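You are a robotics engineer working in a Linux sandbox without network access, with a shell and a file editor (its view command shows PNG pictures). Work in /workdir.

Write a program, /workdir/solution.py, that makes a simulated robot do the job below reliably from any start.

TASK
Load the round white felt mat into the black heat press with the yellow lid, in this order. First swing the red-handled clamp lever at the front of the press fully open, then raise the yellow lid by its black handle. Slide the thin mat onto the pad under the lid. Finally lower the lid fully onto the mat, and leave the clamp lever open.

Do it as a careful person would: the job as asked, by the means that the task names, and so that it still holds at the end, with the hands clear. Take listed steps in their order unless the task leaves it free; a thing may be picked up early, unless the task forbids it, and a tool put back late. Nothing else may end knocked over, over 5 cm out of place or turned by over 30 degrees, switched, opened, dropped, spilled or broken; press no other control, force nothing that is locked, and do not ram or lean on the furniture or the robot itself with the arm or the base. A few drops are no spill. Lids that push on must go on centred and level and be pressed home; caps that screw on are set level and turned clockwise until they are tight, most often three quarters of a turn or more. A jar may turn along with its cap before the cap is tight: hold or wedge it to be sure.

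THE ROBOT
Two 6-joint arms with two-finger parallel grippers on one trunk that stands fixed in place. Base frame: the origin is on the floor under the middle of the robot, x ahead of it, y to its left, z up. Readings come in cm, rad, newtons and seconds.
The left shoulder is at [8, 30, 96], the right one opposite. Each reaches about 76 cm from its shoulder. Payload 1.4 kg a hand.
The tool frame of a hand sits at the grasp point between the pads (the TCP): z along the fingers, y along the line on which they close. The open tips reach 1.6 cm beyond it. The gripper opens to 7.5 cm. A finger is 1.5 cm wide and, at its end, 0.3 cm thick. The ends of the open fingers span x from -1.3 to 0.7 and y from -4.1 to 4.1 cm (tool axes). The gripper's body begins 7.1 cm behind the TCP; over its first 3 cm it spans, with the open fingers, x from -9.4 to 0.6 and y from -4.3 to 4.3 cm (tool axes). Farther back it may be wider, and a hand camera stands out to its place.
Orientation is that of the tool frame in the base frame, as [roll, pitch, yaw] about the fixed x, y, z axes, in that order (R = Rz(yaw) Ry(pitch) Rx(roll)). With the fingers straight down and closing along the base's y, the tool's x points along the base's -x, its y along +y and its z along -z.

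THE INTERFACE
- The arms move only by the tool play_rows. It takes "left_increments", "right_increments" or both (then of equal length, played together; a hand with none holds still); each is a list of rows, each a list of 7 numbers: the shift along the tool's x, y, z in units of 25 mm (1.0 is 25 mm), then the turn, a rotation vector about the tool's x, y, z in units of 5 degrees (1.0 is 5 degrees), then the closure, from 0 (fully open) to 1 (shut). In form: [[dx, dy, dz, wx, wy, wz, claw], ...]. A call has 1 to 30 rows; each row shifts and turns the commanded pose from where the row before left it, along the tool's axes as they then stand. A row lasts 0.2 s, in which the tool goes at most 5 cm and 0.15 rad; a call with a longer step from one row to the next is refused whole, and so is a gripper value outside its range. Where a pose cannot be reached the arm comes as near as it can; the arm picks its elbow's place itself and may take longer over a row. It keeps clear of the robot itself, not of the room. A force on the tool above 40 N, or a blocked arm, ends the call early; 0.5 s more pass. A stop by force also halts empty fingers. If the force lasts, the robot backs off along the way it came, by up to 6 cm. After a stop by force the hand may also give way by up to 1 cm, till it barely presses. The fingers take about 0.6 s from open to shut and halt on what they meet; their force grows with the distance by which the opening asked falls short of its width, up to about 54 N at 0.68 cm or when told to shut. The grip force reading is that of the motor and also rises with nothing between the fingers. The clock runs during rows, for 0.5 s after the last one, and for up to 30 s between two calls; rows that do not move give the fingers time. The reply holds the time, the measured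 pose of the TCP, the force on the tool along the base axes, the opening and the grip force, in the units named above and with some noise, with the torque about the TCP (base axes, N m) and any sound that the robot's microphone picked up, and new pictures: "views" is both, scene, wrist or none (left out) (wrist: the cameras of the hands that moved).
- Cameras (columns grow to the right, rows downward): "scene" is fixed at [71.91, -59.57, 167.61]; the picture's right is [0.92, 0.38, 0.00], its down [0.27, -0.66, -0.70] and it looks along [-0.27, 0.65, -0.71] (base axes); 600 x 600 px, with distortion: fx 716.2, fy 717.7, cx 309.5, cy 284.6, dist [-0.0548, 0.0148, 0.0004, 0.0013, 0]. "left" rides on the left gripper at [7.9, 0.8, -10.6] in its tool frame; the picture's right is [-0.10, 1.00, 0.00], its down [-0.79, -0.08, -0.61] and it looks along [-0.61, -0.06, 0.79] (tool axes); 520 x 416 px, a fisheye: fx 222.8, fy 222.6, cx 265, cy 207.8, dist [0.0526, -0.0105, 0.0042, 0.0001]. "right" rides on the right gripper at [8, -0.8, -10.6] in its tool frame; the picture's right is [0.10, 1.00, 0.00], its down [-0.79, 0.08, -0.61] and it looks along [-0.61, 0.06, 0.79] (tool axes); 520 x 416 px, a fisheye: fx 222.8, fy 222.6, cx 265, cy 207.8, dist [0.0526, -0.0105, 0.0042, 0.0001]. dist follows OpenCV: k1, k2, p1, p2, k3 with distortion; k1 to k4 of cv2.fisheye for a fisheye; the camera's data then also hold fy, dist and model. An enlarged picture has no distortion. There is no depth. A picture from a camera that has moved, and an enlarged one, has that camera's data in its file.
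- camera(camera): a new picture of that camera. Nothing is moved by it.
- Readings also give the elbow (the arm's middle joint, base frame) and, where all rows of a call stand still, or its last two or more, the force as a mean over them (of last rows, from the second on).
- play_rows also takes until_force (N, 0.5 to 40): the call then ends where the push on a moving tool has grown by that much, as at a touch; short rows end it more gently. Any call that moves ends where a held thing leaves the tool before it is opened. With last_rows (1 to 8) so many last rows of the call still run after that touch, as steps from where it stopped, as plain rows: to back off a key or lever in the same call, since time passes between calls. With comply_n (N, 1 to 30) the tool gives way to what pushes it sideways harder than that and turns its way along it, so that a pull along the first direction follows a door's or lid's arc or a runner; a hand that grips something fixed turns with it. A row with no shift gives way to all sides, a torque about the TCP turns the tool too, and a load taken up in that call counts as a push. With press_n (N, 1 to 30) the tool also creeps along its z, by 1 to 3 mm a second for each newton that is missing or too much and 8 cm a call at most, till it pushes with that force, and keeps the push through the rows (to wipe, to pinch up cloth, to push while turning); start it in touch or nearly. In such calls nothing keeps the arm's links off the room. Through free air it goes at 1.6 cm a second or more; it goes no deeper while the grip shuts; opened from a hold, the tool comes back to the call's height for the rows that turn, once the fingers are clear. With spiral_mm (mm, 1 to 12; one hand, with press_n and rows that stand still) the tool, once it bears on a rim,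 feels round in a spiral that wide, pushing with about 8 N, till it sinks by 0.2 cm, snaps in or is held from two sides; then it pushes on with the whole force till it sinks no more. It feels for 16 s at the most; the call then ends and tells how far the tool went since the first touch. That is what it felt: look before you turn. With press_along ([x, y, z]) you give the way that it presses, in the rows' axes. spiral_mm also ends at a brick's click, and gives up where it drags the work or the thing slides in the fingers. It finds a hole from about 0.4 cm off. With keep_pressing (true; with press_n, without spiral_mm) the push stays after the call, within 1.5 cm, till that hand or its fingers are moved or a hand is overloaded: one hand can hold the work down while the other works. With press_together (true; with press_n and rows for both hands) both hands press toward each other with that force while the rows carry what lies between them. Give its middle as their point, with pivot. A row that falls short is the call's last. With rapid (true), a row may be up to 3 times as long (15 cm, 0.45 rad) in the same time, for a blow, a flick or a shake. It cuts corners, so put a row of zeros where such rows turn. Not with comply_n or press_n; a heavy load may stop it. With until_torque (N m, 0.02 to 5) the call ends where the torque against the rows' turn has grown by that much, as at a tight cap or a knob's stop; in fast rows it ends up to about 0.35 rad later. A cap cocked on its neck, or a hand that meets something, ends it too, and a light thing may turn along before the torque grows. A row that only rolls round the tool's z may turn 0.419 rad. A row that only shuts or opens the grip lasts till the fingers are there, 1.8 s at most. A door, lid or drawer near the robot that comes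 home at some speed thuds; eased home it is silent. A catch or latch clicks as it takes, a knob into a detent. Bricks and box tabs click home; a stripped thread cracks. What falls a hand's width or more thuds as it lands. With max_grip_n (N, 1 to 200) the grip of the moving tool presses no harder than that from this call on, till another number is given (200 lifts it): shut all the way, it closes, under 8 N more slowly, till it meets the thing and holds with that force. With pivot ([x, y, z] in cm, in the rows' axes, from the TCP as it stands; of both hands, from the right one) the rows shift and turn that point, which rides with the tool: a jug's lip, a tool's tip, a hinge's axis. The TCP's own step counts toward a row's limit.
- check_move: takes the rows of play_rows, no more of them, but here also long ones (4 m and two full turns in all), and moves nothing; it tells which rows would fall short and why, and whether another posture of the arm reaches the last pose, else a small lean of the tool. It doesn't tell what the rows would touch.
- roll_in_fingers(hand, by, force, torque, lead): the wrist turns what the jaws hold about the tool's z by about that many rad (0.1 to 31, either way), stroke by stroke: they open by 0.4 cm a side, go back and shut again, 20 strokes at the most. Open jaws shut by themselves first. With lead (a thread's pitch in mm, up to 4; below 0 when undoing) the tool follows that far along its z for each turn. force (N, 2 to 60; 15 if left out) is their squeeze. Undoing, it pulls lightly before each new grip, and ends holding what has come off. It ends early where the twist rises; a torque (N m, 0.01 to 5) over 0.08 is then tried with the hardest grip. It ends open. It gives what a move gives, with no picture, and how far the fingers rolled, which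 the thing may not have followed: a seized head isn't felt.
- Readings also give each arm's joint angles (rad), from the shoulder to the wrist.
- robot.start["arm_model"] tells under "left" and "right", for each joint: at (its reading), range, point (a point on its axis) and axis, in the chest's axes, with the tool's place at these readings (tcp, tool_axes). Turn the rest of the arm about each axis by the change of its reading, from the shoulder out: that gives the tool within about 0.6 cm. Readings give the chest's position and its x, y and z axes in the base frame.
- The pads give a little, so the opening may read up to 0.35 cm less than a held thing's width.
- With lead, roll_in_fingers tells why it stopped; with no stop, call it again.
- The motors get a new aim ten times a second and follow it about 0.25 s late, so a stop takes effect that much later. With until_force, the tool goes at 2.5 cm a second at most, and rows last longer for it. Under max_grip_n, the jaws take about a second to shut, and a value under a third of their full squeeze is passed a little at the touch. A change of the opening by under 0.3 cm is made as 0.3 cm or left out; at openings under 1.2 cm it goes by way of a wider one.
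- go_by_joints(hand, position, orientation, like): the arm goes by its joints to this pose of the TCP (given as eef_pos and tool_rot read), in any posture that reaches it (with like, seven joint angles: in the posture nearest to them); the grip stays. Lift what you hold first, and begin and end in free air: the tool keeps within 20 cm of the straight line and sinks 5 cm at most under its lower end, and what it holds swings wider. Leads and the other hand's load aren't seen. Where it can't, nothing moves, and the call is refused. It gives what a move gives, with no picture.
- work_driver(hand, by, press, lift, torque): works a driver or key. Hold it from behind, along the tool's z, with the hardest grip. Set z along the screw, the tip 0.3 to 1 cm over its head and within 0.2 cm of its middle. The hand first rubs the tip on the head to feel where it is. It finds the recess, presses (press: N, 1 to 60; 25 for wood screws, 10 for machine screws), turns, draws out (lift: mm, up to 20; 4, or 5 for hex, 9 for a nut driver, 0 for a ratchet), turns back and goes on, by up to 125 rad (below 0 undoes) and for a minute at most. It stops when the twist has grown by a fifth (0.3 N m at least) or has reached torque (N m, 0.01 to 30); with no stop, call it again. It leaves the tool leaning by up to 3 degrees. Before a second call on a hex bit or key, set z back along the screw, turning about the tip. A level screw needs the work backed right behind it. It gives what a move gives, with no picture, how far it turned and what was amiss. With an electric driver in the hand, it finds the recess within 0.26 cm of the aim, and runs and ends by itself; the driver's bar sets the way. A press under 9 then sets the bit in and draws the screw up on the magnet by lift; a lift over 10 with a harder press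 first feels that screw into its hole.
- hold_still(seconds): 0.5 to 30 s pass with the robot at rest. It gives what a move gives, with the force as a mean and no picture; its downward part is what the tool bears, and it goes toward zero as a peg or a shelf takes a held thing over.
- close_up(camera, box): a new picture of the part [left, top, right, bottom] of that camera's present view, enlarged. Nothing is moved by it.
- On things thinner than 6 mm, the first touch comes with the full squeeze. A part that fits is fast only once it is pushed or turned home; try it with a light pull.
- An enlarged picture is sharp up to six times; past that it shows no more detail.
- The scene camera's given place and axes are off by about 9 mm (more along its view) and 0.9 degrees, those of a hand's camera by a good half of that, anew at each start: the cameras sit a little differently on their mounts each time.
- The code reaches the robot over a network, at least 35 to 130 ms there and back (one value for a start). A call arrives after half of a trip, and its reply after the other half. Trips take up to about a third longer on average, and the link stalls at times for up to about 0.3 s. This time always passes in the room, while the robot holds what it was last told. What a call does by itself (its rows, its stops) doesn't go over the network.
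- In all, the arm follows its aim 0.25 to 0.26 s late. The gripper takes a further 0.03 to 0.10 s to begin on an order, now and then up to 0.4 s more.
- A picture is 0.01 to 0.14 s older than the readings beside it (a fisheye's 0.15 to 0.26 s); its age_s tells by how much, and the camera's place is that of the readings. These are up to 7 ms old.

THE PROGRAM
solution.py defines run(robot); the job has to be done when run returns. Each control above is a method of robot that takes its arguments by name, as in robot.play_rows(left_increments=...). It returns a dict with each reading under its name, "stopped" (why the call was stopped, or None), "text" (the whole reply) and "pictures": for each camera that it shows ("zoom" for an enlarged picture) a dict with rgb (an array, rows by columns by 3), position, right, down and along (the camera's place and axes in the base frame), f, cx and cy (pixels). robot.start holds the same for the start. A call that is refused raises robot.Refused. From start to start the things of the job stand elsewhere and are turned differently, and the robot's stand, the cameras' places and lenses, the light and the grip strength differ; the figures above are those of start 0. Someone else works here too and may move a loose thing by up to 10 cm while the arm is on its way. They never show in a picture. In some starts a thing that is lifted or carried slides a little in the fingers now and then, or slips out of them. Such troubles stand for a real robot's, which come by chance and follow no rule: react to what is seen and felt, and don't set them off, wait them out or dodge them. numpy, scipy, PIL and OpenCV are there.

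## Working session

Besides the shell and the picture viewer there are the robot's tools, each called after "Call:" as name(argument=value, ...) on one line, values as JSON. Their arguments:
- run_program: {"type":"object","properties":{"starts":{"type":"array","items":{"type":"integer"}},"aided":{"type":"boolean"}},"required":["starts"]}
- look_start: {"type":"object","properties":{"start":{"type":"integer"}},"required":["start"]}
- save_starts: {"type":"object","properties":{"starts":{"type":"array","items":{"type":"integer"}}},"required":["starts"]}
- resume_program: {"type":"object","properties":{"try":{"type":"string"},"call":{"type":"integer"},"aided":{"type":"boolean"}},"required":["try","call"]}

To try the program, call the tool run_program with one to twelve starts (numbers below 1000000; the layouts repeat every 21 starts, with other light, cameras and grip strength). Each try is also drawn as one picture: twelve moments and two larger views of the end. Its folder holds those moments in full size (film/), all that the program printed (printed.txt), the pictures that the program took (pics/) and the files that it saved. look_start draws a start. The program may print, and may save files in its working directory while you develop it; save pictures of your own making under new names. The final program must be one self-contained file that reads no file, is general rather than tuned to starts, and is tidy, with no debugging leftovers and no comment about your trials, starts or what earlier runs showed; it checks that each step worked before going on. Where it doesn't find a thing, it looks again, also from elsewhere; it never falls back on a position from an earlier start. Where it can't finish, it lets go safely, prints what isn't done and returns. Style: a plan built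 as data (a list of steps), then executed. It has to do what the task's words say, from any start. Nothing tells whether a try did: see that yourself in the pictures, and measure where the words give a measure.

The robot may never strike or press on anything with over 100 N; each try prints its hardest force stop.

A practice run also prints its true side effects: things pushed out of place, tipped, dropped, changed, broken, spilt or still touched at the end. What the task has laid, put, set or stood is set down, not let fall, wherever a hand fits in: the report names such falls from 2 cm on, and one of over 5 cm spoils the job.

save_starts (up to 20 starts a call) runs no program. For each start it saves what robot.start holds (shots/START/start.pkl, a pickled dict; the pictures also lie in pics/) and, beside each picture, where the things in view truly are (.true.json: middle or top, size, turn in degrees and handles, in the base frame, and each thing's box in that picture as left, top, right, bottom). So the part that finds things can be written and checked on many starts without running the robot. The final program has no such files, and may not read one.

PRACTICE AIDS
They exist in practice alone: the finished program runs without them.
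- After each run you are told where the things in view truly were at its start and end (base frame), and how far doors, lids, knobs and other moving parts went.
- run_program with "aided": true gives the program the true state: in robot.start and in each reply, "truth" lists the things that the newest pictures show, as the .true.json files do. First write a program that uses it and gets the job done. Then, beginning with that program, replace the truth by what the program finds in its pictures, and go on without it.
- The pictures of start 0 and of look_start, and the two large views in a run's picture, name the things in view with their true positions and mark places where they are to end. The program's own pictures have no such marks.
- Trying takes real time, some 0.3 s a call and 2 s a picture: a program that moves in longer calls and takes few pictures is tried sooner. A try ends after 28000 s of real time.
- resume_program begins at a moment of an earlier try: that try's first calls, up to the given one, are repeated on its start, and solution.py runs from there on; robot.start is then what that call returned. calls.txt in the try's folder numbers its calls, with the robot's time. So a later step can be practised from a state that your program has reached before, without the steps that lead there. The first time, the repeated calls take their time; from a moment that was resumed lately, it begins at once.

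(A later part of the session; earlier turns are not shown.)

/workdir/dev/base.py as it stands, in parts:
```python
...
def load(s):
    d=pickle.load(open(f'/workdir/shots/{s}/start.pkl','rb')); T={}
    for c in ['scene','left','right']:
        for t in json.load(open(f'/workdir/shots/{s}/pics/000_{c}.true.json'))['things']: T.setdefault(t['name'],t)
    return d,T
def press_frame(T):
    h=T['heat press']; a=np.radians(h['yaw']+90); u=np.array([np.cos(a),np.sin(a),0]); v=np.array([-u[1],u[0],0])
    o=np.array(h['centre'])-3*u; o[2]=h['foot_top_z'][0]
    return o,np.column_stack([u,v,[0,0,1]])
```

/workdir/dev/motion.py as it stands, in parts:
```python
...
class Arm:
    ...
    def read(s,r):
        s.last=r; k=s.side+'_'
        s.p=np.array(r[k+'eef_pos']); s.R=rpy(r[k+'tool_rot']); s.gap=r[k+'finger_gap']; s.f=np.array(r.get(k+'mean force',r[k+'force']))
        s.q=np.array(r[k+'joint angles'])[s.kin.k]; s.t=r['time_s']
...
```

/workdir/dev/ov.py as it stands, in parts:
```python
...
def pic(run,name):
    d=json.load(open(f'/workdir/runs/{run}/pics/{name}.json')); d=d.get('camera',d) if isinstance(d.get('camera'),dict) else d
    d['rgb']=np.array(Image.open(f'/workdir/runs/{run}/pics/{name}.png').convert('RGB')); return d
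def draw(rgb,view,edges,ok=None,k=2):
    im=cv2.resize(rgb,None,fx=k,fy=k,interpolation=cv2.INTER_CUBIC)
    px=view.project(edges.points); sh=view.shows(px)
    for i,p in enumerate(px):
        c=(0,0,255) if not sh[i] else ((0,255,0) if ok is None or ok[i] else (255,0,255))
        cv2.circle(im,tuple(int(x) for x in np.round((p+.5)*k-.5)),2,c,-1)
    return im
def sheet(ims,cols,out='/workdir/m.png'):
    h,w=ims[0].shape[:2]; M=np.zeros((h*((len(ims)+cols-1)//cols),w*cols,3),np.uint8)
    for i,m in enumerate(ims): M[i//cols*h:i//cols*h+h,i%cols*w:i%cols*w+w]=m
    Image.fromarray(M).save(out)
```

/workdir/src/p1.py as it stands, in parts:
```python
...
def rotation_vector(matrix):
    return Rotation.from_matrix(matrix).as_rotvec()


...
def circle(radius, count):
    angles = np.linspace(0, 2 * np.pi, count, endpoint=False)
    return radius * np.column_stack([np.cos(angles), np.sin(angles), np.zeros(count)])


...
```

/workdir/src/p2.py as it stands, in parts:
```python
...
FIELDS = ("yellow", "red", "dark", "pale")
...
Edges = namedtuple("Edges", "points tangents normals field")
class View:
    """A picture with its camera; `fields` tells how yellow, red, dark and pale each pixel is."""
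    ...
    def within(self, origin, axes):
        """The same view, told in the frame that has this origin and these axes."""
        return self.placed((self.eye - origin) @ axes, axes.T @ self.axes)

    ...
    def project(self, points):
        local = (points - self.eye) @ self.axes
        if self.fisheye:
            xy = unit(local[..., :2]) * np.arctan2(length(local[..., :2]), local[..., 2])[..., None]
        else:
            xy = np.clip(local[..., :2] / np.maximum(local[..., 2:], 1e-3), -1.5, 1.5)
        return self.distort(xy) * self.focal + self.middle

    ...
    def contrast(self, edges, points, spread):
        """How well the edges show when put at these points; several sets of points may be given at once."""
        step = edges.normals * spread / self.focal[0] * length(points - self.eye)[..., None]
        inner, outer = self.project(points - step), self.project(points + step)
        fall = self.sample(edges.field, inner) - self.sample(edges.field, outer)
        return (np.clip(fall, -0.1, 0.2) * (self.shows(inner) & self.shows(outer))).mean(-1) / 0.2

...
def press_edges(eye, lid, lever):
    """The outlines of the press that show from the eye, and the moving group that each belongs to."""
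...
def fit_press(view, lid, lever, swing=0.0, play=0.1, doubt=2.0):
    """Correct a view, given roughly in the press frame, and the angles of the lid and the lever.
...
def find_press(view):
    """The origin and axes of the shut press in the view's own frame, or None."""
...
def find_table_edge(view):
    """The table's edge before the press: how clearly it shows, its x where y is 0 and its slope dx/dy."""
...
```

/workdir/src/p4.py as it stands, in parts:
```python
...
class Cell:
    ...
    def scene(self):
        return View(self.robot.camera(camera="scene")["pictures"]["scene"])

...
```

```bash
cd /workdir; cat dev/tail.py; cat dev/t4.py; cat runs/029_start0/printed.txt | cut -c1-200 | grep -v "look c\|survey c"
```

```text
# ======== DEV TAIL
import functools, pickle, traceback
np.set_printoptions(precision=2, suppress=True, linewidth=200)
class Spy:
    def __init__(s, robot):
        s.r = robot; s.start = robot.start; s.Refused = robot.Refused; s.T = {}; s.t = 0; s.n = 0; s.last = None; s.fr = None; s.upd(robot.start); s.fmax = 0
        if 'arm_model' not in s.start: s.start = dict(s.start, **START0)
    def upd(s, r):
        for t in r.get('truth', []) or []: s.T[t['name']] = t
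        s.t = r.get('time_s', s.t); s.last = r
    def __getattr__(s, k):
        f = getattr(s.r, k)
        def g(**kw):
            r = f(**kw); s.n += 1; s.upd(r)
            if r.get('stopped'): print('   !! STOP call', s.n, str(r['stopped'])[:160])
            if r.get('sound'): print('   sound', r['sound'])
            for sd in ('left', 'right'):
                if sd + '_increments' in kw: s.fmax = max(s.fmax, float(np.linalg.norm(r[sd + '_force'])))
            return r
        return g
    def frame(s):
        h = s.T['heat press']; a = np.radians(h['yaw'] + 90); u = np.array([np.cos(a), np.sin(a), 0])
        o = np.array(h['centre']) - 3 * u; o[2] = h['foot_top_z'][0]
        return o, np.column_stack([u, np.cross(Z, u), Z])
    def truth(s):
        if 'heat press' not in s.T: return ''
        if s.fr is None: s.fr = s.frame()
        o, F = s.fr; g = lambda n, k: s.T.get(n, {}).get(k); m = g('felt slipmat', 'centre')
        return f"TRUE lever={g('heat press clamp lever','now')} lid={g('heat press lid','now')} mat={None if m is None else ((np.array(m)-o)@F).round(1)} tilt={g('felt slipmat','tilt')}"
VERBOSE = 1
def wrap(cls, name, after):
    f = getattr(cls, name)
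    @functools.wraps(f)
    def g(self, *a, **k):
        r = f(self, *a, **k); after(self, r, *a); return r
    setattr(cls, name, g)
def att(R):
    z = R[:, 2]; return '(%d,%d)' % (round(np.degrees(np.arctan2(z[1], z[0]))), round(np.degrees(-np.arcsin(z[2]))))
def after_look(j, r, arm, *k):
    if VERBOSE or r is None: print(f'  look c{j.robot.n} {arm.side[0]} {arm.pose[0].round(1)}{att(arm.pose[1])}', None if r is None else 'fit %.2f %.2f %.2f lid %.1f lever %.1f' % (*r[3:], r.lid, r.lever), 'org', arm.origin.round(1), 'tw', np.degrees(rotation_vector(arm.twist)).round(1))
def after_survey(j, r, *k):
    if VERBOSE or r is None: print(f'  survey c{j.robot.n}', None if r is None else 'fit %.2f %.2f %.2f lid %.1f lever %.1f' % (*r[3:], r.lid, r.lever), np.array(j.edge))
wrap(Cell, 'look', after_look); wrap(Cell, 'survey', after_survey)
wrap(Job, 'locate_mat', lambda j, r: print('  mat', r, j.robot.truth()))
wrap(Job, 'mat_nearby', lambda j, r, arm: VERBOSE and print('  near', j.mat + r, j.robot.truth()))
wrap(Job, 'plan_stroke', lambda j, r, goal: print('  stroke', r[0].side, att(r[1][1]), r[2][[0, -1]]))
tipof = lambda p: (p[0] + p[1] @ FINGERTIP).round(1)
wrap(Job, 'plan_nudge', lambda j, r: print('  nudge', r[0].side, att(r[1][1][1]), tipof(r[1][1]), tipof(r[1][2]), 'pad' if r[2] else 'outside'))
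wrap(Job, 'wipe', lambda j, r, arm, first, last, press: VERBOSE and print('  wiped to', tipof(arm.pose), 'for', tipof(last)))
wrap(Arm, 'fingers', lambda a, r, *k: VERBOSE and print(f'  fingers c{a.robot.n} {k} gap {a.gap} at {a.pose[0]}'))
_attempt = attempt
def attempt(job, action):
    job.robot.fmax = 0
    r = _attempt(job, action)
    if r is None: print(f'  -> c{job.robot.n} t={job.robot.t} Fmax={job.robot.fmax:.0f} lid={job.lid:.1f} held={job.held}')
    elif action.__name__ != '<lambda>': print('  check', action.__name__, r, f'lid={job.lid:.1f} lever={job.lever:.1f}', job.robot.truth())
    return r
_run = run
FIRST, LAST = 0, 99
def run(robot):
    robot = Spy(robot)
    if FIRST == 0 and LAST == 99: return _run(robot)
    if FIRST: 
        robot.start = dict(robot.start, pictures={c: robot.camera(camera=c)['pictures'][c] for c in ('left', 'right', 'scene')})
    job = Job(robot)
    if FIRST: resume(job)
    print(execute(job, [st if FIRST <= i else st._replace(check=lambda j: True) for i, st in enumerate(PLAN[:LAST])]))
START0={'arm_model': {'left': {'at': [0.00559, 0.13509, 0.0, 2.06315, 0.94021, 1.57725, -0.00367], 'range': [[-2.58309, 3.01942], [-1.53589, 2.05949], [0.0, 0.0], [0.03491, 3.05433], [-1.53589, 1.53589], [0.03491, 3.10669], [-2.05949, 2.05949]], 'point': [[6.0, 30.0, -4.09], [8.0, 29.99, 0.0], [8.0, 29.99, 0.0], [11.56, 29.97, 26.16], [34.91, 29.83, 16.63], [38.89, 29.82, 9.25], [34.95, 29.86, 5.7]], 'axis': [[0.0, 0.0, -1.0], [0.0056, 1.0, 0.0], [0.0, 0.0, 0.0], [0.0056, 1.0, 0.0], [0.0056, 1.0, 0.0], [1.0, -0.0056, 0.0031], [-0.0031, -0.0064, 1.0]], 'slides': [False, False, False, False, False, False, False], 'tcp': [30.59, 29.98, -7.41], 'tool_axes': [[-1.0, 0.0093, -0.0031], [0.0093, 0.9999, 0.0064], [0.0031, 0.0064, -1.0]]}, 'right': {'at':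 [0.00471, 0.46461, 0.0, 1.62839, 1.04632, 1.57795, -0.00541], 'range': [[-2.58309, 3.01942], [-1.53589, 2.05949], [0.0, 0.0], [0.03491, 3.05433], [-1.53589, 1.53589], [0.03491, 3.10669], [-2.05949, 2.05949]], 'point': [[6.0, -30.0, -4.09], [8.0, -29.99, 0.0], [8.0, -29.99, 0.0], [19.83, -29.93, 23.6], [44.06, -29.82, 16.58], [48.02, -29.8, 9.19], [44.08, -29.84, 5.65]], 'axis': [[0.0, 0.0, 1.0], [-0.0047, 1.0, 0.0], [0.0, 0.0, 0.0], [-0.0047, 1.0, 0.0], [-0.0047, 1.0, 0.0], [-1.0, -0.0047, -0.0022], [0.0022, -0.0071, -1.0]], 'slides': [False, False, False, False, False, False, False], 'tcp': [39.71, -29.98, -7.46], 'tool_axes': [[-0.9999, -0.0102, -0.0021], [-0.0102, 0.9999, -0.0071], [0.0022, -0.0071, -1.0]]}}, 'chest axes': [[1.0, 0.0, 0.0], [0.0, 1.0, 0.0], [0.0, 0.0, 1.0]], 'chest position': [-0.0, -0.01, 95.99]}

def resume(job):
    robot = job.robot; o, F = FRAME
    job.frame = np.array(o, float), np.array(F, float)
    T = robot.T; job.lid = T['heat press lid']['now']; job.lever = 65.
    if 'heat press' not in T: robot.fr = job.frame
    for a in job.arms:
        a.origin, a.axes = job.frame; a.asked_gap = a.gap
        if MOUNTS.get(a.side): a.mount = tuple(np.array(x) for x in MOUNTS[a.side]); a.mount_fit = 1
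    job.look(job.arm); job.survey()
c45 = np.sqrt(.5); F45 = [[c45, -c45, 0], [c45, c45, 0], [0, 0, 1]]
FR = {'A': ([67.18, -7.82, 80], F45), 'B': ([70.7, -4.25, 80], F45), 'C': ([67.18, -0.72, 80], F45), 'D': ([52, -53, 80], np.eye(3))}
MOUNTS = {}
wrap(Job, 'fold_arms', lambda j, r: None)
_lp = Job.press_is_located
wrap(Job, 'lid_angle', lambda j, r: pickle.dump({a.side: [x.tolist() for x in a.mount] for a in j.arms}, open('mounts.pkl', 'wb')))
import sys,time
from base import load,press_frame
exec(''.join(open(f'/workdir/src/p{i}.py').read() for i in(1,2,3,4)))
np.set_printoptions(precision=2,suppress=True,linewidth=200)
class Fake:
    def __init__(s,d): s.start=d
def cell(s,cls=None):
    d,T=load(s); c=(cls or Cell)(Fake(d)); o,F=press_frame(T)
    for a in c.arms: a.origin,a.axes=o,F
    c.frame=(o,F); c.edge=(1,-21.9,0); c.T=T
    return c
if __name__=='__main__':
  for s in(0,1,12,9):
    c=cell(s)
    for a in c.arms:
        p=a.chain.forward(REST[None])[0][0]
        t=time.time(); r=c.route(a,REST,7.5)
        print(s,a.side,p,(p-a.origin)@a.axes,c.room(a,np.array([a.joints,REST]),7.5),len(r),round(time.time()-t,2),[round(c.rate(a,[P],7.5),1) for P in LOOKOUTS])
  check press_is_located False lid=0.0 lever=0.0 TRUE lever=-0.0 lid=-0.0 mat=[-6.8 26.   0.1] tilt=0
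find the press
  -> c5 t=8.7 Fmax=6 lid=0.0 held=None
  check press_is_located True lid=0.0 lever=0.0 TRUE lever=-0.0 lid=-0.0 mat=[-6.8 26.   0.1] tilt=0
  check lever_is_open False lid=0.0 lever=3.2 TRUE lever=-0.0 lid=-0.0 mat=[-6.8 26.   0.1] tilt=0
open the clamp lever
  fingers c15 (0, 15) gap 1.98 at [-15.94  -0.24  18.9 ]
  fingers c18 (5.2,) gap 5.17 at [-25.16  -0.24   9.81]
  -> c19 t=32.6 Fmax=9 lid=0.0 held=None
  check lever_is_open True lid=0.0 lever=63.8 TRUE lever=65.0 lid=-0.0 mat=[-6.8 26.   0.1] tilt=0
  check lid_is_up False lid=0.2 lever=63.8 TRUE lever=65.0 lid=-0.0 mat=[-6.8 26.   0.1] tilt=0
raise the lid
  stroke right (-60,0) [ 0.25 36.34]
  fingers c31 (0,) gap 2.09 at [-7.65  5.93 13.24]
  fingers c34 (5.2,) gap 5.17 at [-3.46  6.02 25.05]
  -> c35 t=59.0 Fmax=11 lid=34.1 held=None
  check lid_is_up False lid=34.2 lever=63.8 TRUE lever=65.0 lid=34.0 mat=[-6.8 26.   0.1] tilt=0
raise the lid
  stroke right (-60,-15) [34.19 46.1 ]
  fingers c42 (0,) gap 2.18 at [-2.69  6.61 26.24]
  fingers c45 (5.2,) gap 5.19 at [-0.56  6.83 28.37]
  -> c46 t=75.2 Fmax=18 lid=42.9 held=None
  check lid_is_up False lid=41.4 lever=63.8 TRUE lever=65.0 lid=41.4 mat=[-6.8 26.   0.1] tilt=0
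raise the lid
  stroke left (-60,-10) [41.38 58.  ]
  fingers c58 (0,) gap 2.18 at [-0.87  6.61 27.74]
   !! STOP call 59 stopped in row 24 (left hand): the arm was blocked; the commanded pose is now the measured one
  fingers c61 (5.2,) gap 5.17 at [ 2.15  6.68 29.8 ]
  -> c62 t=104.5 Fmax=14 lid=49.8 held=None
  check lid_is_up False lid=48.6 lever=63.8 TRUE lever=65.0 lid=48.7 mat=[-6.8 26.   0.1] tilt=0
raise the lid
  stroke left (-60,-10) [48.57 58.  ]
  fingers c73 (0,) gap 2.18 at [ 1.26  6.63 29.5 ]
   !! STOP call 74 stopped in row 22 (left hand): the arm was blocked; the commanded pose is now the measured one
  fingers c76 (5.2,) gap 5.17 at [ 3.17  6.77 30.43]
  -> c77 t=122.7 Fmax=13 lid=52.8 held=None
  check lid_is_up False lid=51.6 lever=63.8 TRUE lever=65.0 lid=51.8 mat=[-6.8 26.   0.1] tilt=0
raise the lid
  stroke left (-60,-10) [51.59 58.  ]
  fingers c88 (0,) gap 2.18 at [ 2.15  6.65 30.04]
   !! STOP call 89 stopped in row 20 (left hand): the arm was blocked; the commanded pose is now the measured one
  fingers c91 (5.2,) gap 5.17 at [ 3.38  6.86 30.35]
  -> c92 t=140.2 Fmax=14 lid=53.6 held=None
  check lid_is_up True lid=53.3 lever=63.8 TRUE lever=65.0 lid=53.1 mat=[-6.8 26.   0.1] tilt=0
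  mat [-6.9  25.78  0.3 ] TRUE lever=65.0 lid=53.1 mat=[-6.8 26.   0.1] tilt=0
draw the mat to the table's edge
  near [-6.85 26.05  0.3 ] TRUE lever=65.0 lid=53.1 mat=[-6.8 26.   0.1] tilt=0
  near [-6.93 25.91  0.3 ] TRUE lever=65.0 lid=53.1 mat=[-6.8 26.   0.1] tilt=0
  wiped to [-20.7  22.    1.9] for [-18.6  24.    0.3]
  -> c118 t=172.2 Fmax=13 lid=53.3 held=None
  mat [-18.37  22.69   0.3 ] TRUE lever=65.0 lid=53.1 mat=[-18.2  22.6   0.1] tilt=0
take the mat
  near [-18.34  22.68   0.3 ] TRUE lever=65.0 lid=53.1 mat=[-18.2  22.6   0.1] tilt=0
  near [-18.44  22.57   0.3 ] TRUE lever=65.0 lid=53.1 mat=[-18.2  22.6   0.1] tilt=0
  fingers c133 (0, 12) gap 2.44 at [-24.87  25.28   0.58]
  fingers c135 (0,) gap 0.26 at [-17.96  25.82  12.1 ]
  -> c135 t=200.7 Fmax=7 lid=53.3 held=[-2.  0.  8.]
lay the mat on the pad
  fingers c148 (2.2,) gap 2.16 at [-7.8  12.77 10.88]
  -> c150 t=219.1 Fmax=10 lid=53.3 held=None
  mat [-2.2   6.71  7.5 ] TRUE lever=65.0 lid=53.0 mat=[-2.2  6.9  7.3] tilt=0
slide the mat to the middle of the pad
  nudge right (-70,36) [-2.6 17.4  6.6] [-2.4 11.4  6.6] outside
  near [-2.14  7.16  7.5 ] TRUE lever=65.0 lid=53.0 mat=[-2.2  6.9  7.3] tilt=0
  -> c166 t=237.0 Fmax=13 lid=53.3 held=None
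  mat [-2.29  2.1   7.5 ] TRUE lever=65.0 lid=52.9 mat=[-2.3  1.9  7.3] tilt=0
slide the mat to the middle of the pad
  nudge right (-70,36) [-9.3  8.8  7.2] [-6.6  6.3  7.2] pad
  near [-2.36  2.06  7.5 ] TRUE lever=65.0 lid=52.9 mat=[-2.3  1.9  7.3] tilt=0
  wiped to [-7.4  6.3  7.8] for [-6.6  6.3  7.2]
  -> c179 t=252.3 Fmax=10 lid=53.3 held=None
  mat [-0.33  0.14  7.5 ] TRUE lever=65.0 lid=52.7 mat=[-0.3  0.1  7.3] tilt=0
  check lid_is_down False lid=53.2 lever=63.8 TRUE lever=65.0 lid=52.7 mat=[-0.3  0.1  7.3] tilt=0
lower the lid
  stroke left (-68,0) [53.2  0. ]
  fingers c192 (0,) gap 2.07 at [ 2.12  5.9  30.19]
  fingers c196 (5.2,) gap 5.17 at [-7.58  5.64 14.26]
  -> c197 t=284.9 Fmax=17 lid=0.0 held=None
  check lid_is_down True lid=0.5 lever=63.8 TRUE lever=65.0 lid=0.2 mat=[-0.3  0.1  7.4] tilt=0
  check arms_are_folded False lid=0.5 lever=63.8 TRUE lever=65.0 lid=0.2 mat=[-0.3  0.1  7.4] tilt=0
take the hands away
  -> c199 t=292.5 Fmax=1 lid=0.5 held=None
  check arms_are_folded False lid=0.5 lever=63.8 TRUE lever=65.0 lid=0.2 mat=[-0.3  0.1  7.4] tilt=0
take the hands away
  -> c200 t=293.7 Fmax=3 lid=0.5 held=None
  check arms_are_folded False lid=0.5 lever=63.8 TRUE lever=65.0 lid=0.2 mat=[-0.3  0.1  7.4] tilt=0
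take the hands away
  -> c201 t=295.0 Fmax=5 lid=0.5 held=None
  check arms_are_folded False lid=0.5 lever=63.8 TRUE lever=65.0 lid=0.2 mat=[-0.3  0.1  7.4] tilt=0
  -> c201 t=295.0 Fmax=0 lid=0.5 held=None
  -> c202 t=296.1 Fmax=3 lid=0.5 held=None
not done: take the hands away
```

```bash
cd /workdir; ls runs/029_start1 runs/029_start1/film | head -40; sed -n 68,76p runs/029_start1/calls.txt | cut -c1-600; grep -n "survey" runs/029_start0/printed.txt | head -30
```

```text
runs/029_start1:
calls.txt
film
film.png
mounts.pkl
pics
printed.txt
solution.py

runs/029_start1/film:
00_0s.png
01_17s.png
02_41s.png
03_63s.png
04_86s.png
05_118s.png
06_147s.png
07_189s.png
08_221s.png
09_270s.png
10_353s.png
11_375s.png
68 104.1 s play_rows
69 105.5 s play_rows
70 106.3 s play_rows
71 107.6 s play_rows
72 114.8 s play_rows
73 115.6 s play_rows
74 116.7 s play_rows
75 118.1 s play_rows
76 118.2 s camera
5:  survey c5 fit 0.76 0.74 0.21 lid 0.2 lever 0.1 [  0.83 -23.1    0.03]
9:  survey c7 fit 0.76 0.74 0.29 lid 0.2 lever 1.5 [  0.83 -23.1    0.03]
17:  survey c20 fit 0.76 0.74 0.53 lid 0.2 lever 63.8 [  0.83 -23.1    0.03]
19:  survey c21 fit 0.76 0.74 0.53 lid 0.2 lever 63.8 [  0.83 -23.1    0.03]
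27:  survey c36 fit 0.74 0.80 0.47 lid 34.2 lever 65.2 [  0.83 -23.1    0.03]
35:  survey c47 fit 0.75 0.80 0.47 lid 41.4 lever 65.4 [  0.83 -23.1    0.03]
44:  survey c63 fit 0.71 0.74 0.47 lid 48.6 lever 65.3 [  0.83 -23.1    0.03]
53:  survey c78 fit 0.74 0.79 0.44 lid 51.6 lever 65.6 [  0.83 -23.1    0.03]
62:  survey c93 fit 0.72 0.74 0.44 lid 53.3 lever 64.6 [  0.83 -23.1    0.03]
65:  survey c95 fit 0.73 0.75 0.44 lid 53.3 lever 63.9 [  0.83 -23.1    0.03]
85:  survey c139 fit 0.74 0.76 0.38 lid 53.0 lever 63.9 [  0.83 -23.1    0.03]
106:  survey c181 fit 0.75 0.77 0.47 lid 53.2 lever 64.3 [  0.83 -23.1    0.03]
114:  survey c198 fit 0.75 0.74 0.47 lid 0.5 lever 64.8 [  0.83 -23.1    0.03]
```

View /workdir/runs/029_start1/film.png

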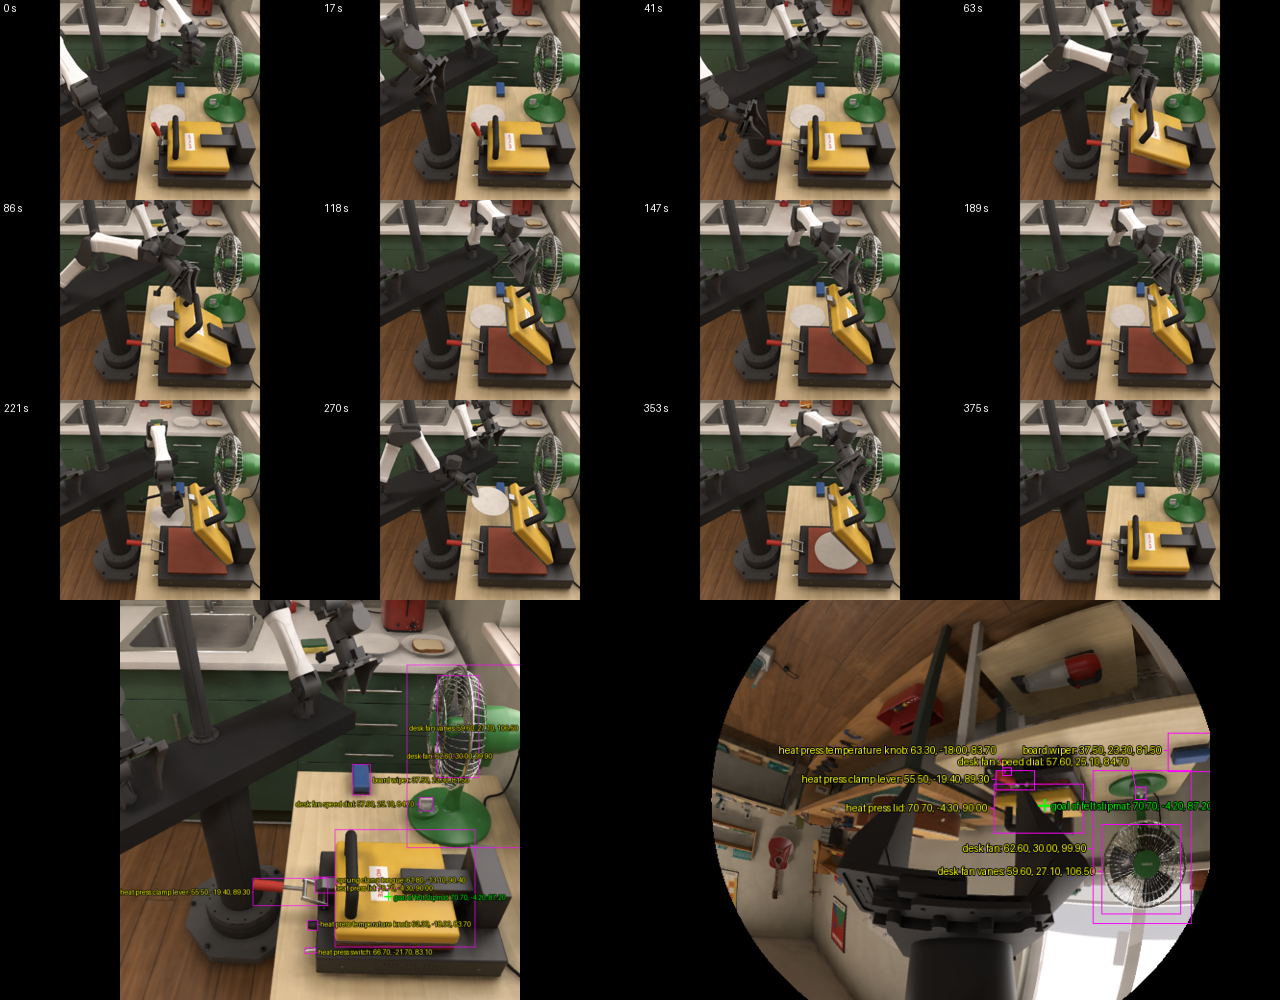

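```bash
cd /workdir; ls runs/029_start0/pics | head -30; cat dev/base.py; cat dev/ov.py | head -40; cat dev/u7.py
```

```text
000_left.json
000_left.png
000_right.json
000_right.png
000_scene.json
000_scene.png
003_right.json
003_right.png
005_left.json
005_left.png
006_scene.json
006_scene.png
007_right.json
007_right.png
008_scene.json
008_scene.png
009_right.json
009_right.png
012_right.json
012_right.png
024_scene.json
024_scene.png
025_scene.json
025_scene.png
028_right.json
028_right.png
043_scene.json
043_scene.png
045_right.json
045_right.png
import numpy as np, cv2, pickle, json
from scipy.spatial.transform import Rotation as Rot

def unit(v):
    v=np.asarray(v,float); return v/np.linalg.norm(v)
def rv(v): return Rot.from_rotvec(np.asarray(v,float)).as_matrix()
def logr(R): return Rot.from_matrix(R).as_rotvec()
def rpy(a): return Rot.from_euler('xyz',a).as_matrix()
def to_rpy(R): return Rot.from_matrix(R).as_euler('xyz')
def frame(z,y):
    z=unit(z); y=unit(np.asarray(y,float)-z*np.dot(y,z)); return np.column_stack([np.cross(y,z),y,z])
def axis_rot(a,t):
    K=np.array([[0,-a[2],a[1]],[a[2],0,-a[0]],[-a[1],a[0],0]])
    return np.eye(3)+np.sin(t)*K+(1-np.cos(t))*K@K

class Kin:
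    def __init__(s,start,side):
        m=start['arm_model'][side]; C=np.array(start['chest axes']).T; c=np.array(start['chest position'])
        k=[i for i,a in enumerate(m['axis']) if np.linalg.norm(a)>0.5]; s.k=k
        s.at=np.array(m['at'])[k]; s.lim=np.array(m['range'])[k]
        s.pt=np.array(m['point'])[k]@C.T+c; s.ax=np.array([unit(a) for a in np.array(m['axis'])[k]@C.T])
        s.p0=C@np.array(m['tcp'])+c; U,_,V=np.linalg.svd(C@np.array(m['tool_axes']).T); s.R0=U@V
    def fk(s,q,full=False):
        R=np.eye(3); t=np.zeros(3); P=[];A=[]
        for i in range(6):
            P.append(R@s.pt[i]+t); A.append(R@s.ax[i])
            Ri=axis_rot(s.ax[i],q[i]-s.at[i]); t=t+R@(s.pt[i]-Ri@s.pt[i]); R=R@Ri
        p=R@s.p0+t; Rt=R@s.R0
        return (p,Rt,np.array(P),np.array(A)) if full else (p,Rt)
    def ik(s,p,R,q,margin=0.0,it=60):
        q=np.array(q,float); lo=s.lim[:,0]+margin; hi=s.lim[:,1]-margin
        for _ in range(it):
            pc,Rc,P,A=s.fk(q,True)
            e=np.r_[p-pc,20*logr(R@Rc.T)]
            if np.linalg.norm(e)<0.02: break
            J=np.vstack([np.cross(A,pc-P).T,20*A.T])
            d=J.T@np.linalg.solve(J@J.T+1.0*np.eye(6),e)
            q=np.clip(q+d*min(1,0.4/max(abs(d).max(),1e-9)),lo,hi)
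        pc,Rc=s.fk(q)
        return q,np.linalg.norm(np.r_[p-pc,20*logr(R@Rc.T)])

class Cam:
    def __init__(s,d):
        s.rgb=d.get('rgb'); s.p=np.array(d['position'],float)
        U,_,V=np.linalg.svd(np.column_stack([d['right'],d['down'],d['along']])); s.R=U@V
        s.K=np.array([[d['f'],0,d['cx']],[0,d.get('fy',d['f']),d['cy']],[0,0,1.]])
        s.model=d.get('model'); s.dist=np.array(d.get('dist',[0,0,0,0,0]),float)
    def proj(s,X):
        Y=(np.atleast_2d(X)-s.p)@s.R
        if s.model=='fisheye':
            r=np.hypot(Y[:,0],Y[:,1])+1e-12; t=np.arctan2(r,Y[:,2]); k=s.dist
            td=t*(1+k[0]*t**2+k[1]*t**4+k[2]*t**6+k[3]*t**8); xy=Y[:,:2]*(td/r)[:,None]
        else:
            x=Y[:,0]/Y[:,2]; y=Y[:,1]/Y[:,2]; r2=x*x+y*y; k1,k2,p1,p2,k3=s.dist
            g=1+k1*r2+k2*r2**2+k3*r2**3
            xy=np.c_[x*g+2*p1*x*y+p2*(r2+2*x*x),y*g+p1*(r2+2*y*y)+2*p2*x*y]
        return xy*[s.K[0,0],s.K[1,1]]+s.K[:2,2]
    def rays(s,uv):
        uv=np.atleast_2d(np.asarray(uv,float)); xy=(uv-s.K[:2,2])/[s.K[0,0],s.K[1,1]]
        if s.model=='fisheye':
            td=np.hypot(xy[:,0],xy[:,1])+1e-12; t=td.copy(); k=s.dist
            for _ in range(8): t=td/(1+k[0]*t**2+k[1]*t**4+k[2]*t**6+k[3]*t**8)
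            Y=np.c_[xy*(np.sin(t)/td)[:,None],np.cos(t)]
        else:
            n=cv2.undistortPoints(uv.reshape(-1,1,2),s.K,s.dist).reshape(-1,2)
            Y=np.c_[n,np.ones(len(n))]; Y/=np.linalg.norm(Y,axis=1)[:,None]
        return Y@s.R.T
    def on_z(s,uv,z):
        r=s.rays(uv); return s.p+r*((z-s.p[2])/r[:,2])[:,None]

def load(s):
    d=pickle.load(open(f'/workdir/shots/{s}/start.pkl','rb')); T={}
    for c in ['scene','left','right']:
        for t in json.load(open(f'/workdir/shots/{s}/pics/000_{c}.true.json'))['things']: T.setdefault(t['name'],t)
    return d,T
def press_frame(T):
    h=T['heat press']; a=np.radians(h['yaw']+90); u=np.array([np.cos(a),np.sin(a),0]); v=np.array([-u[1],u[0],0])
    o=np.array(h['centre'])-3*u; o[2]=h['foot_top_z'][0]
    return o,np.column_stack([u,v,[0,0,1]])
import sys,json,pickle,time
sys.path.insert(0,'/workdir/dev')
from base import load,press_frame
from PIL import Image
exec(''.join(open(f'/workdir/src/p{i}.py').read() for i in(1,2,3)))
np.set_printoptions(precision=2,suppress=True,linewidth=200)
def pic(run,name):
    d=json.load(open(f'/workdir/runs/{run}/pics/{name}.json')); d=d.get('camera',d) if isinstance(d.get('camera'),dict) else d
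    d['rgb']=np.array(Image.open(f'/workdir/runs/{run}/pics/{name}.png').convert('RGB')); return d
def draw(rgb,view,edges,ok=None,k=2):
    im=cv2.resize(rgb,None,fx=k,fy=k,interpolation=cv2.INTER_CUBIC)
    px=view.project(edges.points); sh=view.shows(px)
    for i,p in enumerate(px):
        c=(0,0,255) if not sh[i] else ((0,255,0) if ok is None or ok[i] else (255,0,255))
        cv2.circle(im,tuple(int(x) for x in np.round((p+.5)*k-.5)),2,c,-1)
    return im
def sheet(ims,cols,out='/workdir/m.png'):
    h,w=ims[0].shape[:2]; M=np.zeros((h*((len(ims)+cols-1)//cols),w*cols,3),np.uint8)
    for i,m in enumerate(ims): M[i//cols*h:i//cols*h+h,i%cols*w:i%cols*w+w]=m
    Image.fromarray(M).save(out)
exec(open('t4.py').read().split("if __name__")[0]); exec(open('/workdir/src/p5.py').read())
held=np.array([-2,0,8.])
for s in (0,1,12,9):
    c=cell(s,Job); c.lid=55; c.lever=65
    for arm in c.arms:
      for pitch in (12,18,25):
        row=[]
        for az in (35,45,55,65,75,85):
            inner=heading(-az,pitch,-90); off=(np.array([[.7,0,1.6],[-1.3,0,1.6]])-held)@inner.T; v=PAD_HALF+.6-off[:,1].min()
            r=[]
            for u in (0,-2):
                inside=placing(held,inner,np.array([u,v,10.6])); down=shifted(inside,(7.8-inside[0][2])*Z)
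                r.append(c.rate(arm,[inside,down,backed(down,5)],2.2,touch=['base','pad']))
            row.append('%d v%.1f %5.1f %5.1f'%(az,v,*r))
        print(s,arm.side[0],pitch,' | '.join(row))
```

```bash
cd /workdir/dev; cat > e1.py <<'E'
exec(open('ov.py').read())
import sys
ims=[]
for run,name,s in (('029_start0','006_scene',0),('029_start1','006_scene',1)):
    import glob
    name=sorted(glob.glob(f'/workdir/runs/{run}/pics/*scene.png'))[1].split('/')[-1][:-4]
    d,T=load(s); o,F=press_frame(T)
    p=pic(run,name); v=View(p).within(o,F); seen=fit_press(v,0,0,1.5,0.3,0.4); v=seen.view
    print(find_table_edge(v), (v.eye-View(p).within(o,F).eye))
    ys=np.arange(-20.,42,2)
    im=cv2.resize(p['rgb'],None,fx=2,fy=2,interpolation=cv2.INTER_CUBIC)
    for x,col in((-21.9,(0,255,0)),):
        for q in v.project(np.c_[np.full(len(ys),x),ys,0*ys]): cv2.circle(im,tuple(int(a) for a in (q+.5)*2),1,col,-1)
    _,x,sl=find_table_edge(v)
    for q in v.project(np.c_[x+sl*ys,ys+1,0*ys]): cv2.circle(im,tuple(int(a) for a in (q+.5)*2),1,(255,0,255),-1)
    ims.append(im[400:1200,250:850])
sheet(ims,2)
E
python3 e1.py
```

```text
(np.float32(0.8242346), np.float64(-23.19999999999976), np.float64(0.02500000000000019)) [ 0.15  0.18 -0.55]
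(np.float32(1.8237512), np.float64(-22.099999999999746), np.float64(1.6653345369377348e-16)) [-0.01  0.54 -0.59]
```

View /workdir/m.png

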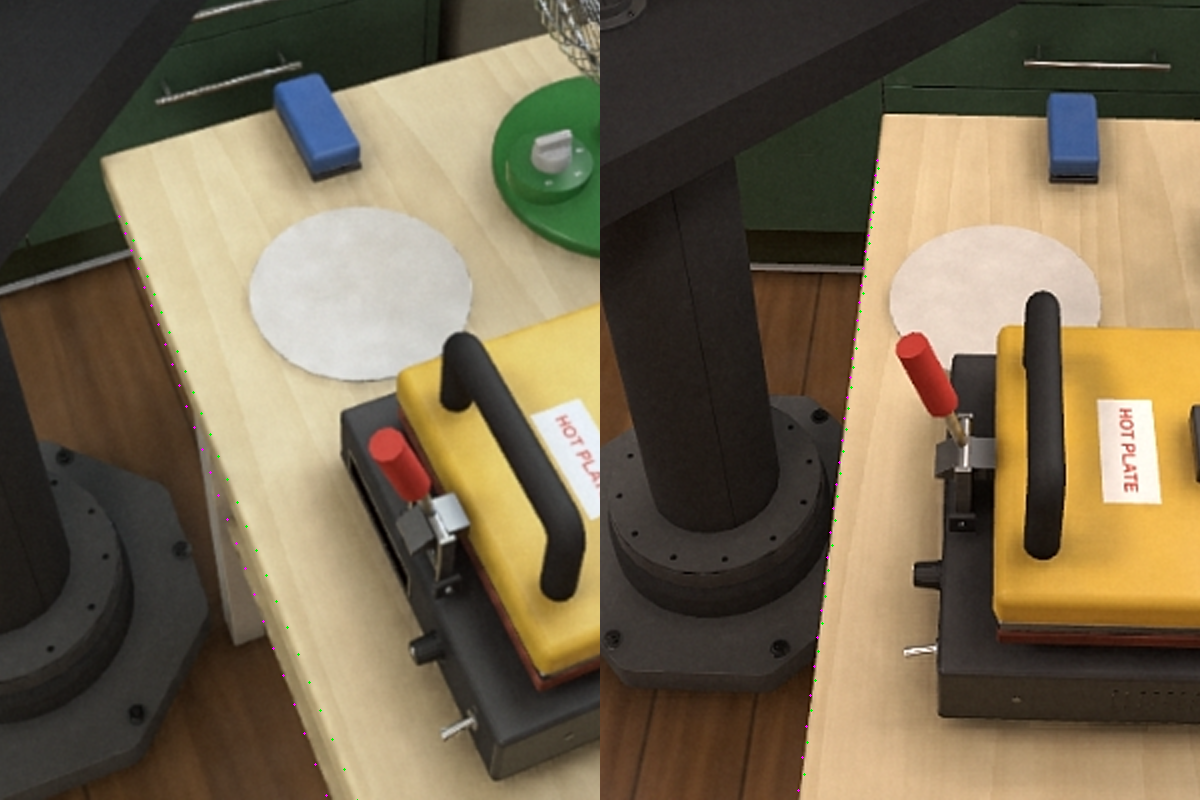

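```bash
cd /workdir/dev; cat > e2.py <<'E'
exec(open('ov.py').read())
import pickle,os
V={}
for s in range(40):
    d,T=load(s); o,F=press_frame(T)
    p=d['pictures']['scene']; v=View(p).within(o,F); seen=fit_press(v,0,0,1.5,0.3,0.4); v=seen.view
    f,x,sl=find_table_edge(v); V[s]=(v.eye,v.axes)
    ys=np.arange(-20.0,42.0); edges = Edges(None, None, np.tile(X, (len(ys), 1)), np.full(len(ys), FIELDS.index("dark")))
    xs=np.arange(-26,-19.9,.4); pts=xs[:,None,None]*X+ys[:,None]*Y
    sc=v.contrast(edges,pts,1.5)+v.contrast(edges,pts,.5)
    print(s,'eye',v.eye.round(0),'%.2f x24 %.1f sl %.3f'%(f,x+24*sl,sl),(sc*10).round().astype(int))
pickle.dump(V,open('sceneviews.pkl','wb'))
E
python3 e2.py
```

```text
0 eye [-33. -40.  87.] 0.76 x24 -22.6 sl 0.025 [0 0 1 1 0 0 0 2 2 5 6 2 0 0 0 1]
1 eye [-11. -52.  78.] 1.81 x24 -22.1 sl 0.000 [ 0  0  1  0  0  0  0  0  0  7 17  1  0  0  0  0]
2 eye [  8. 109.  94.] 1.29 x24 -21.7 sl 0.000 [ 0 -1 -1 -2  1  3  0 -1  0 -1  5 12  1  0  0  0]
3 eye [11. 78. 92.] 1.07 x24 -21.7 sl 0.000 [ 0  1  0  0  0  0 -1  0 -2  4  3  9  0  0  0  0]
4 eye [-18. -48.  83.] 1.67 x24 -21.6 sl 0.005 [ 1  0  0  0 -1  0  0  0  0  0  3 16  3  0  0  0]
5 eye [  5.  69. 100.] 1.15 x24 -22.0 sl -0.005 [ 1 -1  0  0  0 -1  0  0  0  2 11  3  0  0  0  0]
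6 eye [13. 79. 89.] 1.16 x24 -21.6 sl 0.005 [-1  0  1  1  0  0  0  0 -1 -1  4 11  3  0  0  0]
7 eye [15. 77. 90.] 0.98 x24 -21.6 sl 0.005 [ 0  0  0 -1  0  1  1  0  0  1  6  9  2  0  0  0]
8 eye [-14. -46.  88.] 1.64 x24 -21.8 sl 0.000 [ 0  0  0  0  0  0  1  1  0  0 13 12  0  0  0  0]
9 eye [ 16. -38.  88.] 1.59 x24 -21.7 sl -0.005 [ 1  0  0  0  0  0  0  0  0  0  6 15  3  0  0  0]
10 eye [ -3. -40.  90.] 1.78 x24 -21.9 sl 0.000 [ 1  1  0 -1 -1 -1  0  0  0 -2 17  6  0  0  0  0]
11 eye [-1. 76. 96.] 1.44 x24 -21.7 sl 0.000 [ 0  0  0  1  1  0 -1 -1 -1 -1  6 14  3  0  0  0]
12 eye [-21. -54.  77.] 1.70 x24 -21.9 sl 0.000 [ 0  0  0  0  0  0  0 -1  0 -1 16  6  0  0  0  0]
13 eye [36. -2. 97.] 1.28 x24 -22.0 sl -0.005 [ 0  0  0 -1  0  0  0  0  0  2 13  4  0  0  0  0]
14 eye [-2. 73. 99.] 1.27 x24 -21.8 sl 0.005 [ 0  1  1  0  0 -1 -1 -1 -2  3 11 11  2  0  0  0]
15 eye [-12. 102. 105.] 1.53 x24 -26.2 sl 0.025 [ 4  1  0  0  0  0  0  0 -1 -1 -1 -1 -2 -1 -1 -1]
16 eye [ 14. 115.  84.] 1.28 x24 -27.5 sl 0.030 [ 0 -1 -1 -1 -1 -1 -2 -1 -1 -2 -1 -2  2  3  1  0]
17 eye [27. 61. 91.] 0.95 x24 -21.8 sl 0.000 [ 0  0  0  0  0  0  0  0  0 -1  5  6  0  0  0  0]
18 eye [20. 66. 97.] 1.05 x24 -21.7 sl 0.000 [0 0 0 0 0 0 0 0 0 1 5 9 0 0 0 0]
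19 eye [-51. -34.  90.] 0.56 x24 -21.9 sl 0.005 [0 0 0 0 0 1 0 1 5 2 4 3 0 0 1 0]
20 eye [-19. -52.  79.] 1.71 x24 -21.8 sl 0.005 [ 0  1  0  0  0  0  0  0  0 -1 12 11  1  0  0  0]
21 eye [ 0. 83. 89.] 0.96 x24 -21.7 sl 0.005 [ 0  0  0  0  0  0  0  0 -1 -1  6  8  1  0  0  0]
22 eye [-36. -48.  78.] 0.70 x24 -22.6 sl -0.020 [ 0 -1  3  1  0  0  0  1  5  4  4  0  0  0  0  0]
23 eye [  1. 101. 103.] 1.36 x24 -22.0 sl 0.000 [ 0  0  0  0  0  1 -1 -1 -1  0 14  4  0  0  0  0]
24 eye [-17. -49.  84.] 1.61 x24 -21.6 sl 0.005 [ 0  0  0  1  1  1  1  1  1  0  5 14  2  0  0  0]
25 eye [18. 75. 90.] 0.96 x24 -21.7 sl 0.000 [0 0 0 0 0 0 0 0 0 1 3 8 0 0 0 0]
26 eye [33. 45. 99.] 1.12 x24 -21.6 sl 0.005 [ 0  1  0  0  0  0  0  0  0  0  2 11  1  0  0  0]
27 eye [ 18.  86. 127.] 1.28 x24 -21.8 sl 0.000 [-1 -2 -1  4  0 -1  0  0  0  0  9 10  0  0  0  0]
28 eye [37. 41. 99.] 1.26 x24 -21.5 sl 0.000 [-4  4  1  0  0 -1  0  1  0  0 -1 10  5  0  0  0]
29 eye [-21. -80. 100.] 1.76 x24 -22.2 sl -0.005 [ 0  0  0 -1  0  0  0  1  2 11 15  2  0  0  0  0]
30 eye [22. 99. 98.] 1.05 x24 -16.1 sl -0.020 [1 1 0 0 0 0 0 0 0 0 0 0 0 1 0 0]
31 eye [ -2.  97. 107.] 1.27 x24 -21.9 sl 0.000 [ 1  0 -1 -1  0 -1 -1  4 -1  0 12  5  0  0  0  0]
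32 eye [28. 57. 97.] 1.25 x24 -21.6 sl 0.000 [ 0  0  0  0  0  0  0  0 -1 -1  2 13  1  0  0  0]
33 eye [ 10. -74. 104.] 1.71 x24 -22.0 sl -0.005 [ 0 -1  1  1  1  0  0  0  0  5 16 10  0  0  0  0]
34 eye [-21. -54.  73.] 1.61 x24 -22.1 sl -0.005 [ 0  0  0  0  1  1  0  0  0  5 16  1  0  0  0  0]
35 eye [  3. -67. 112.] 1.88 x24 -21.7 sl 0.000 [ 0  1  0  1  0  0  0  0  1  1 12 17  1  0  0  0]
36 eye [ 20. 108.  90.] 1.29 x24 -21.6 sl 0.000 [ 0  0  0 -1  0  0  0  0  0 -1  4 13  2  0  0  0]
37 eye [ 18. 102.  97.] 1.21 x24 -21.5 sl 0.000 [ 0  0  0  0  0  0  0  1  0  0  1 12  4  0  0  0]
38 eye [-4. 73. 95.] 1.12 x24 -21.9 sl 0.000 [ 1  0  0 -1  0  0 -2  3  2  1 10  6  0  0  0  0]
39 eye [-23. -56.  71.] 1.47 x24 -22.1 sl 0.000 [ 0  0  1  0  0 -1  1  1  1  4 14  2  0  0  0  0]
```

```bash
cd /workdir/dev; cat > e3.py <<'E'
exec(open('ov.py').read())
ims=[]
for s in (15,16,30,19,22,0):
    d,T=load(s); o,F=press_frame(T)
    p=d['pictures']['scene']; v=View(p).within(o,F); seen=fit_press(v,0,0,1.5,0.3,0.4); v=seen.view
    fr=find_press(View(p)); print(s,seen.fit,None if fr is None else ((fr[0]-o)@F,np.degrees(rotation_vector(F.T@fr[1]))), fit_press(View(p).within(*fr),0,0,1.5,0.3,0.4).fit)
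    im=draw(p['rgb'],v,press_edges(v.eye,0,0)[0],k=1)
    ys=np.arange(-20.,42,2)
    for q in v.project(np.c_[np.full(len(ys),-21.9),ys,0*ys]): cv2.circle(im,tuple(int(a) for a in (q+.5)),1,(0,255,255),-1)
    ims.append(im)
sheet(ims,3)
E
python3 e3.py
```

```text
15 0.2929824561403509 (array([-1.2 ,  0.03,  0.35]), array([0.  , 0.  , 0.06])) 0.7205623901581723
16 0.28153564899451555 (array([-1.01,  2.41, -1.51]), array([0.  , 0.  , 0.07])) 0.7014652014652014
30 0.31875 (array([ 1.03, -2.2 ,  0.97]), array([0.  , 0.  , 0.58])) 0.650103519668737
19 0.7844827586206896 (array([2.7 , 0.07, 0.18]), array([0.  , 0.  , 0.09])) 0.7649572649572649
22 0.671578947368421 (array([-0.27, -2.02,  1.17]), array([ 0.  ,  0.  , -0.73])) 0.7247899159663865
0 0.734020618556701 (array([0.17, 0.15, 1.22]), array([ 0.  ,  0.  , -0.01])) 0.7551440329218106
```

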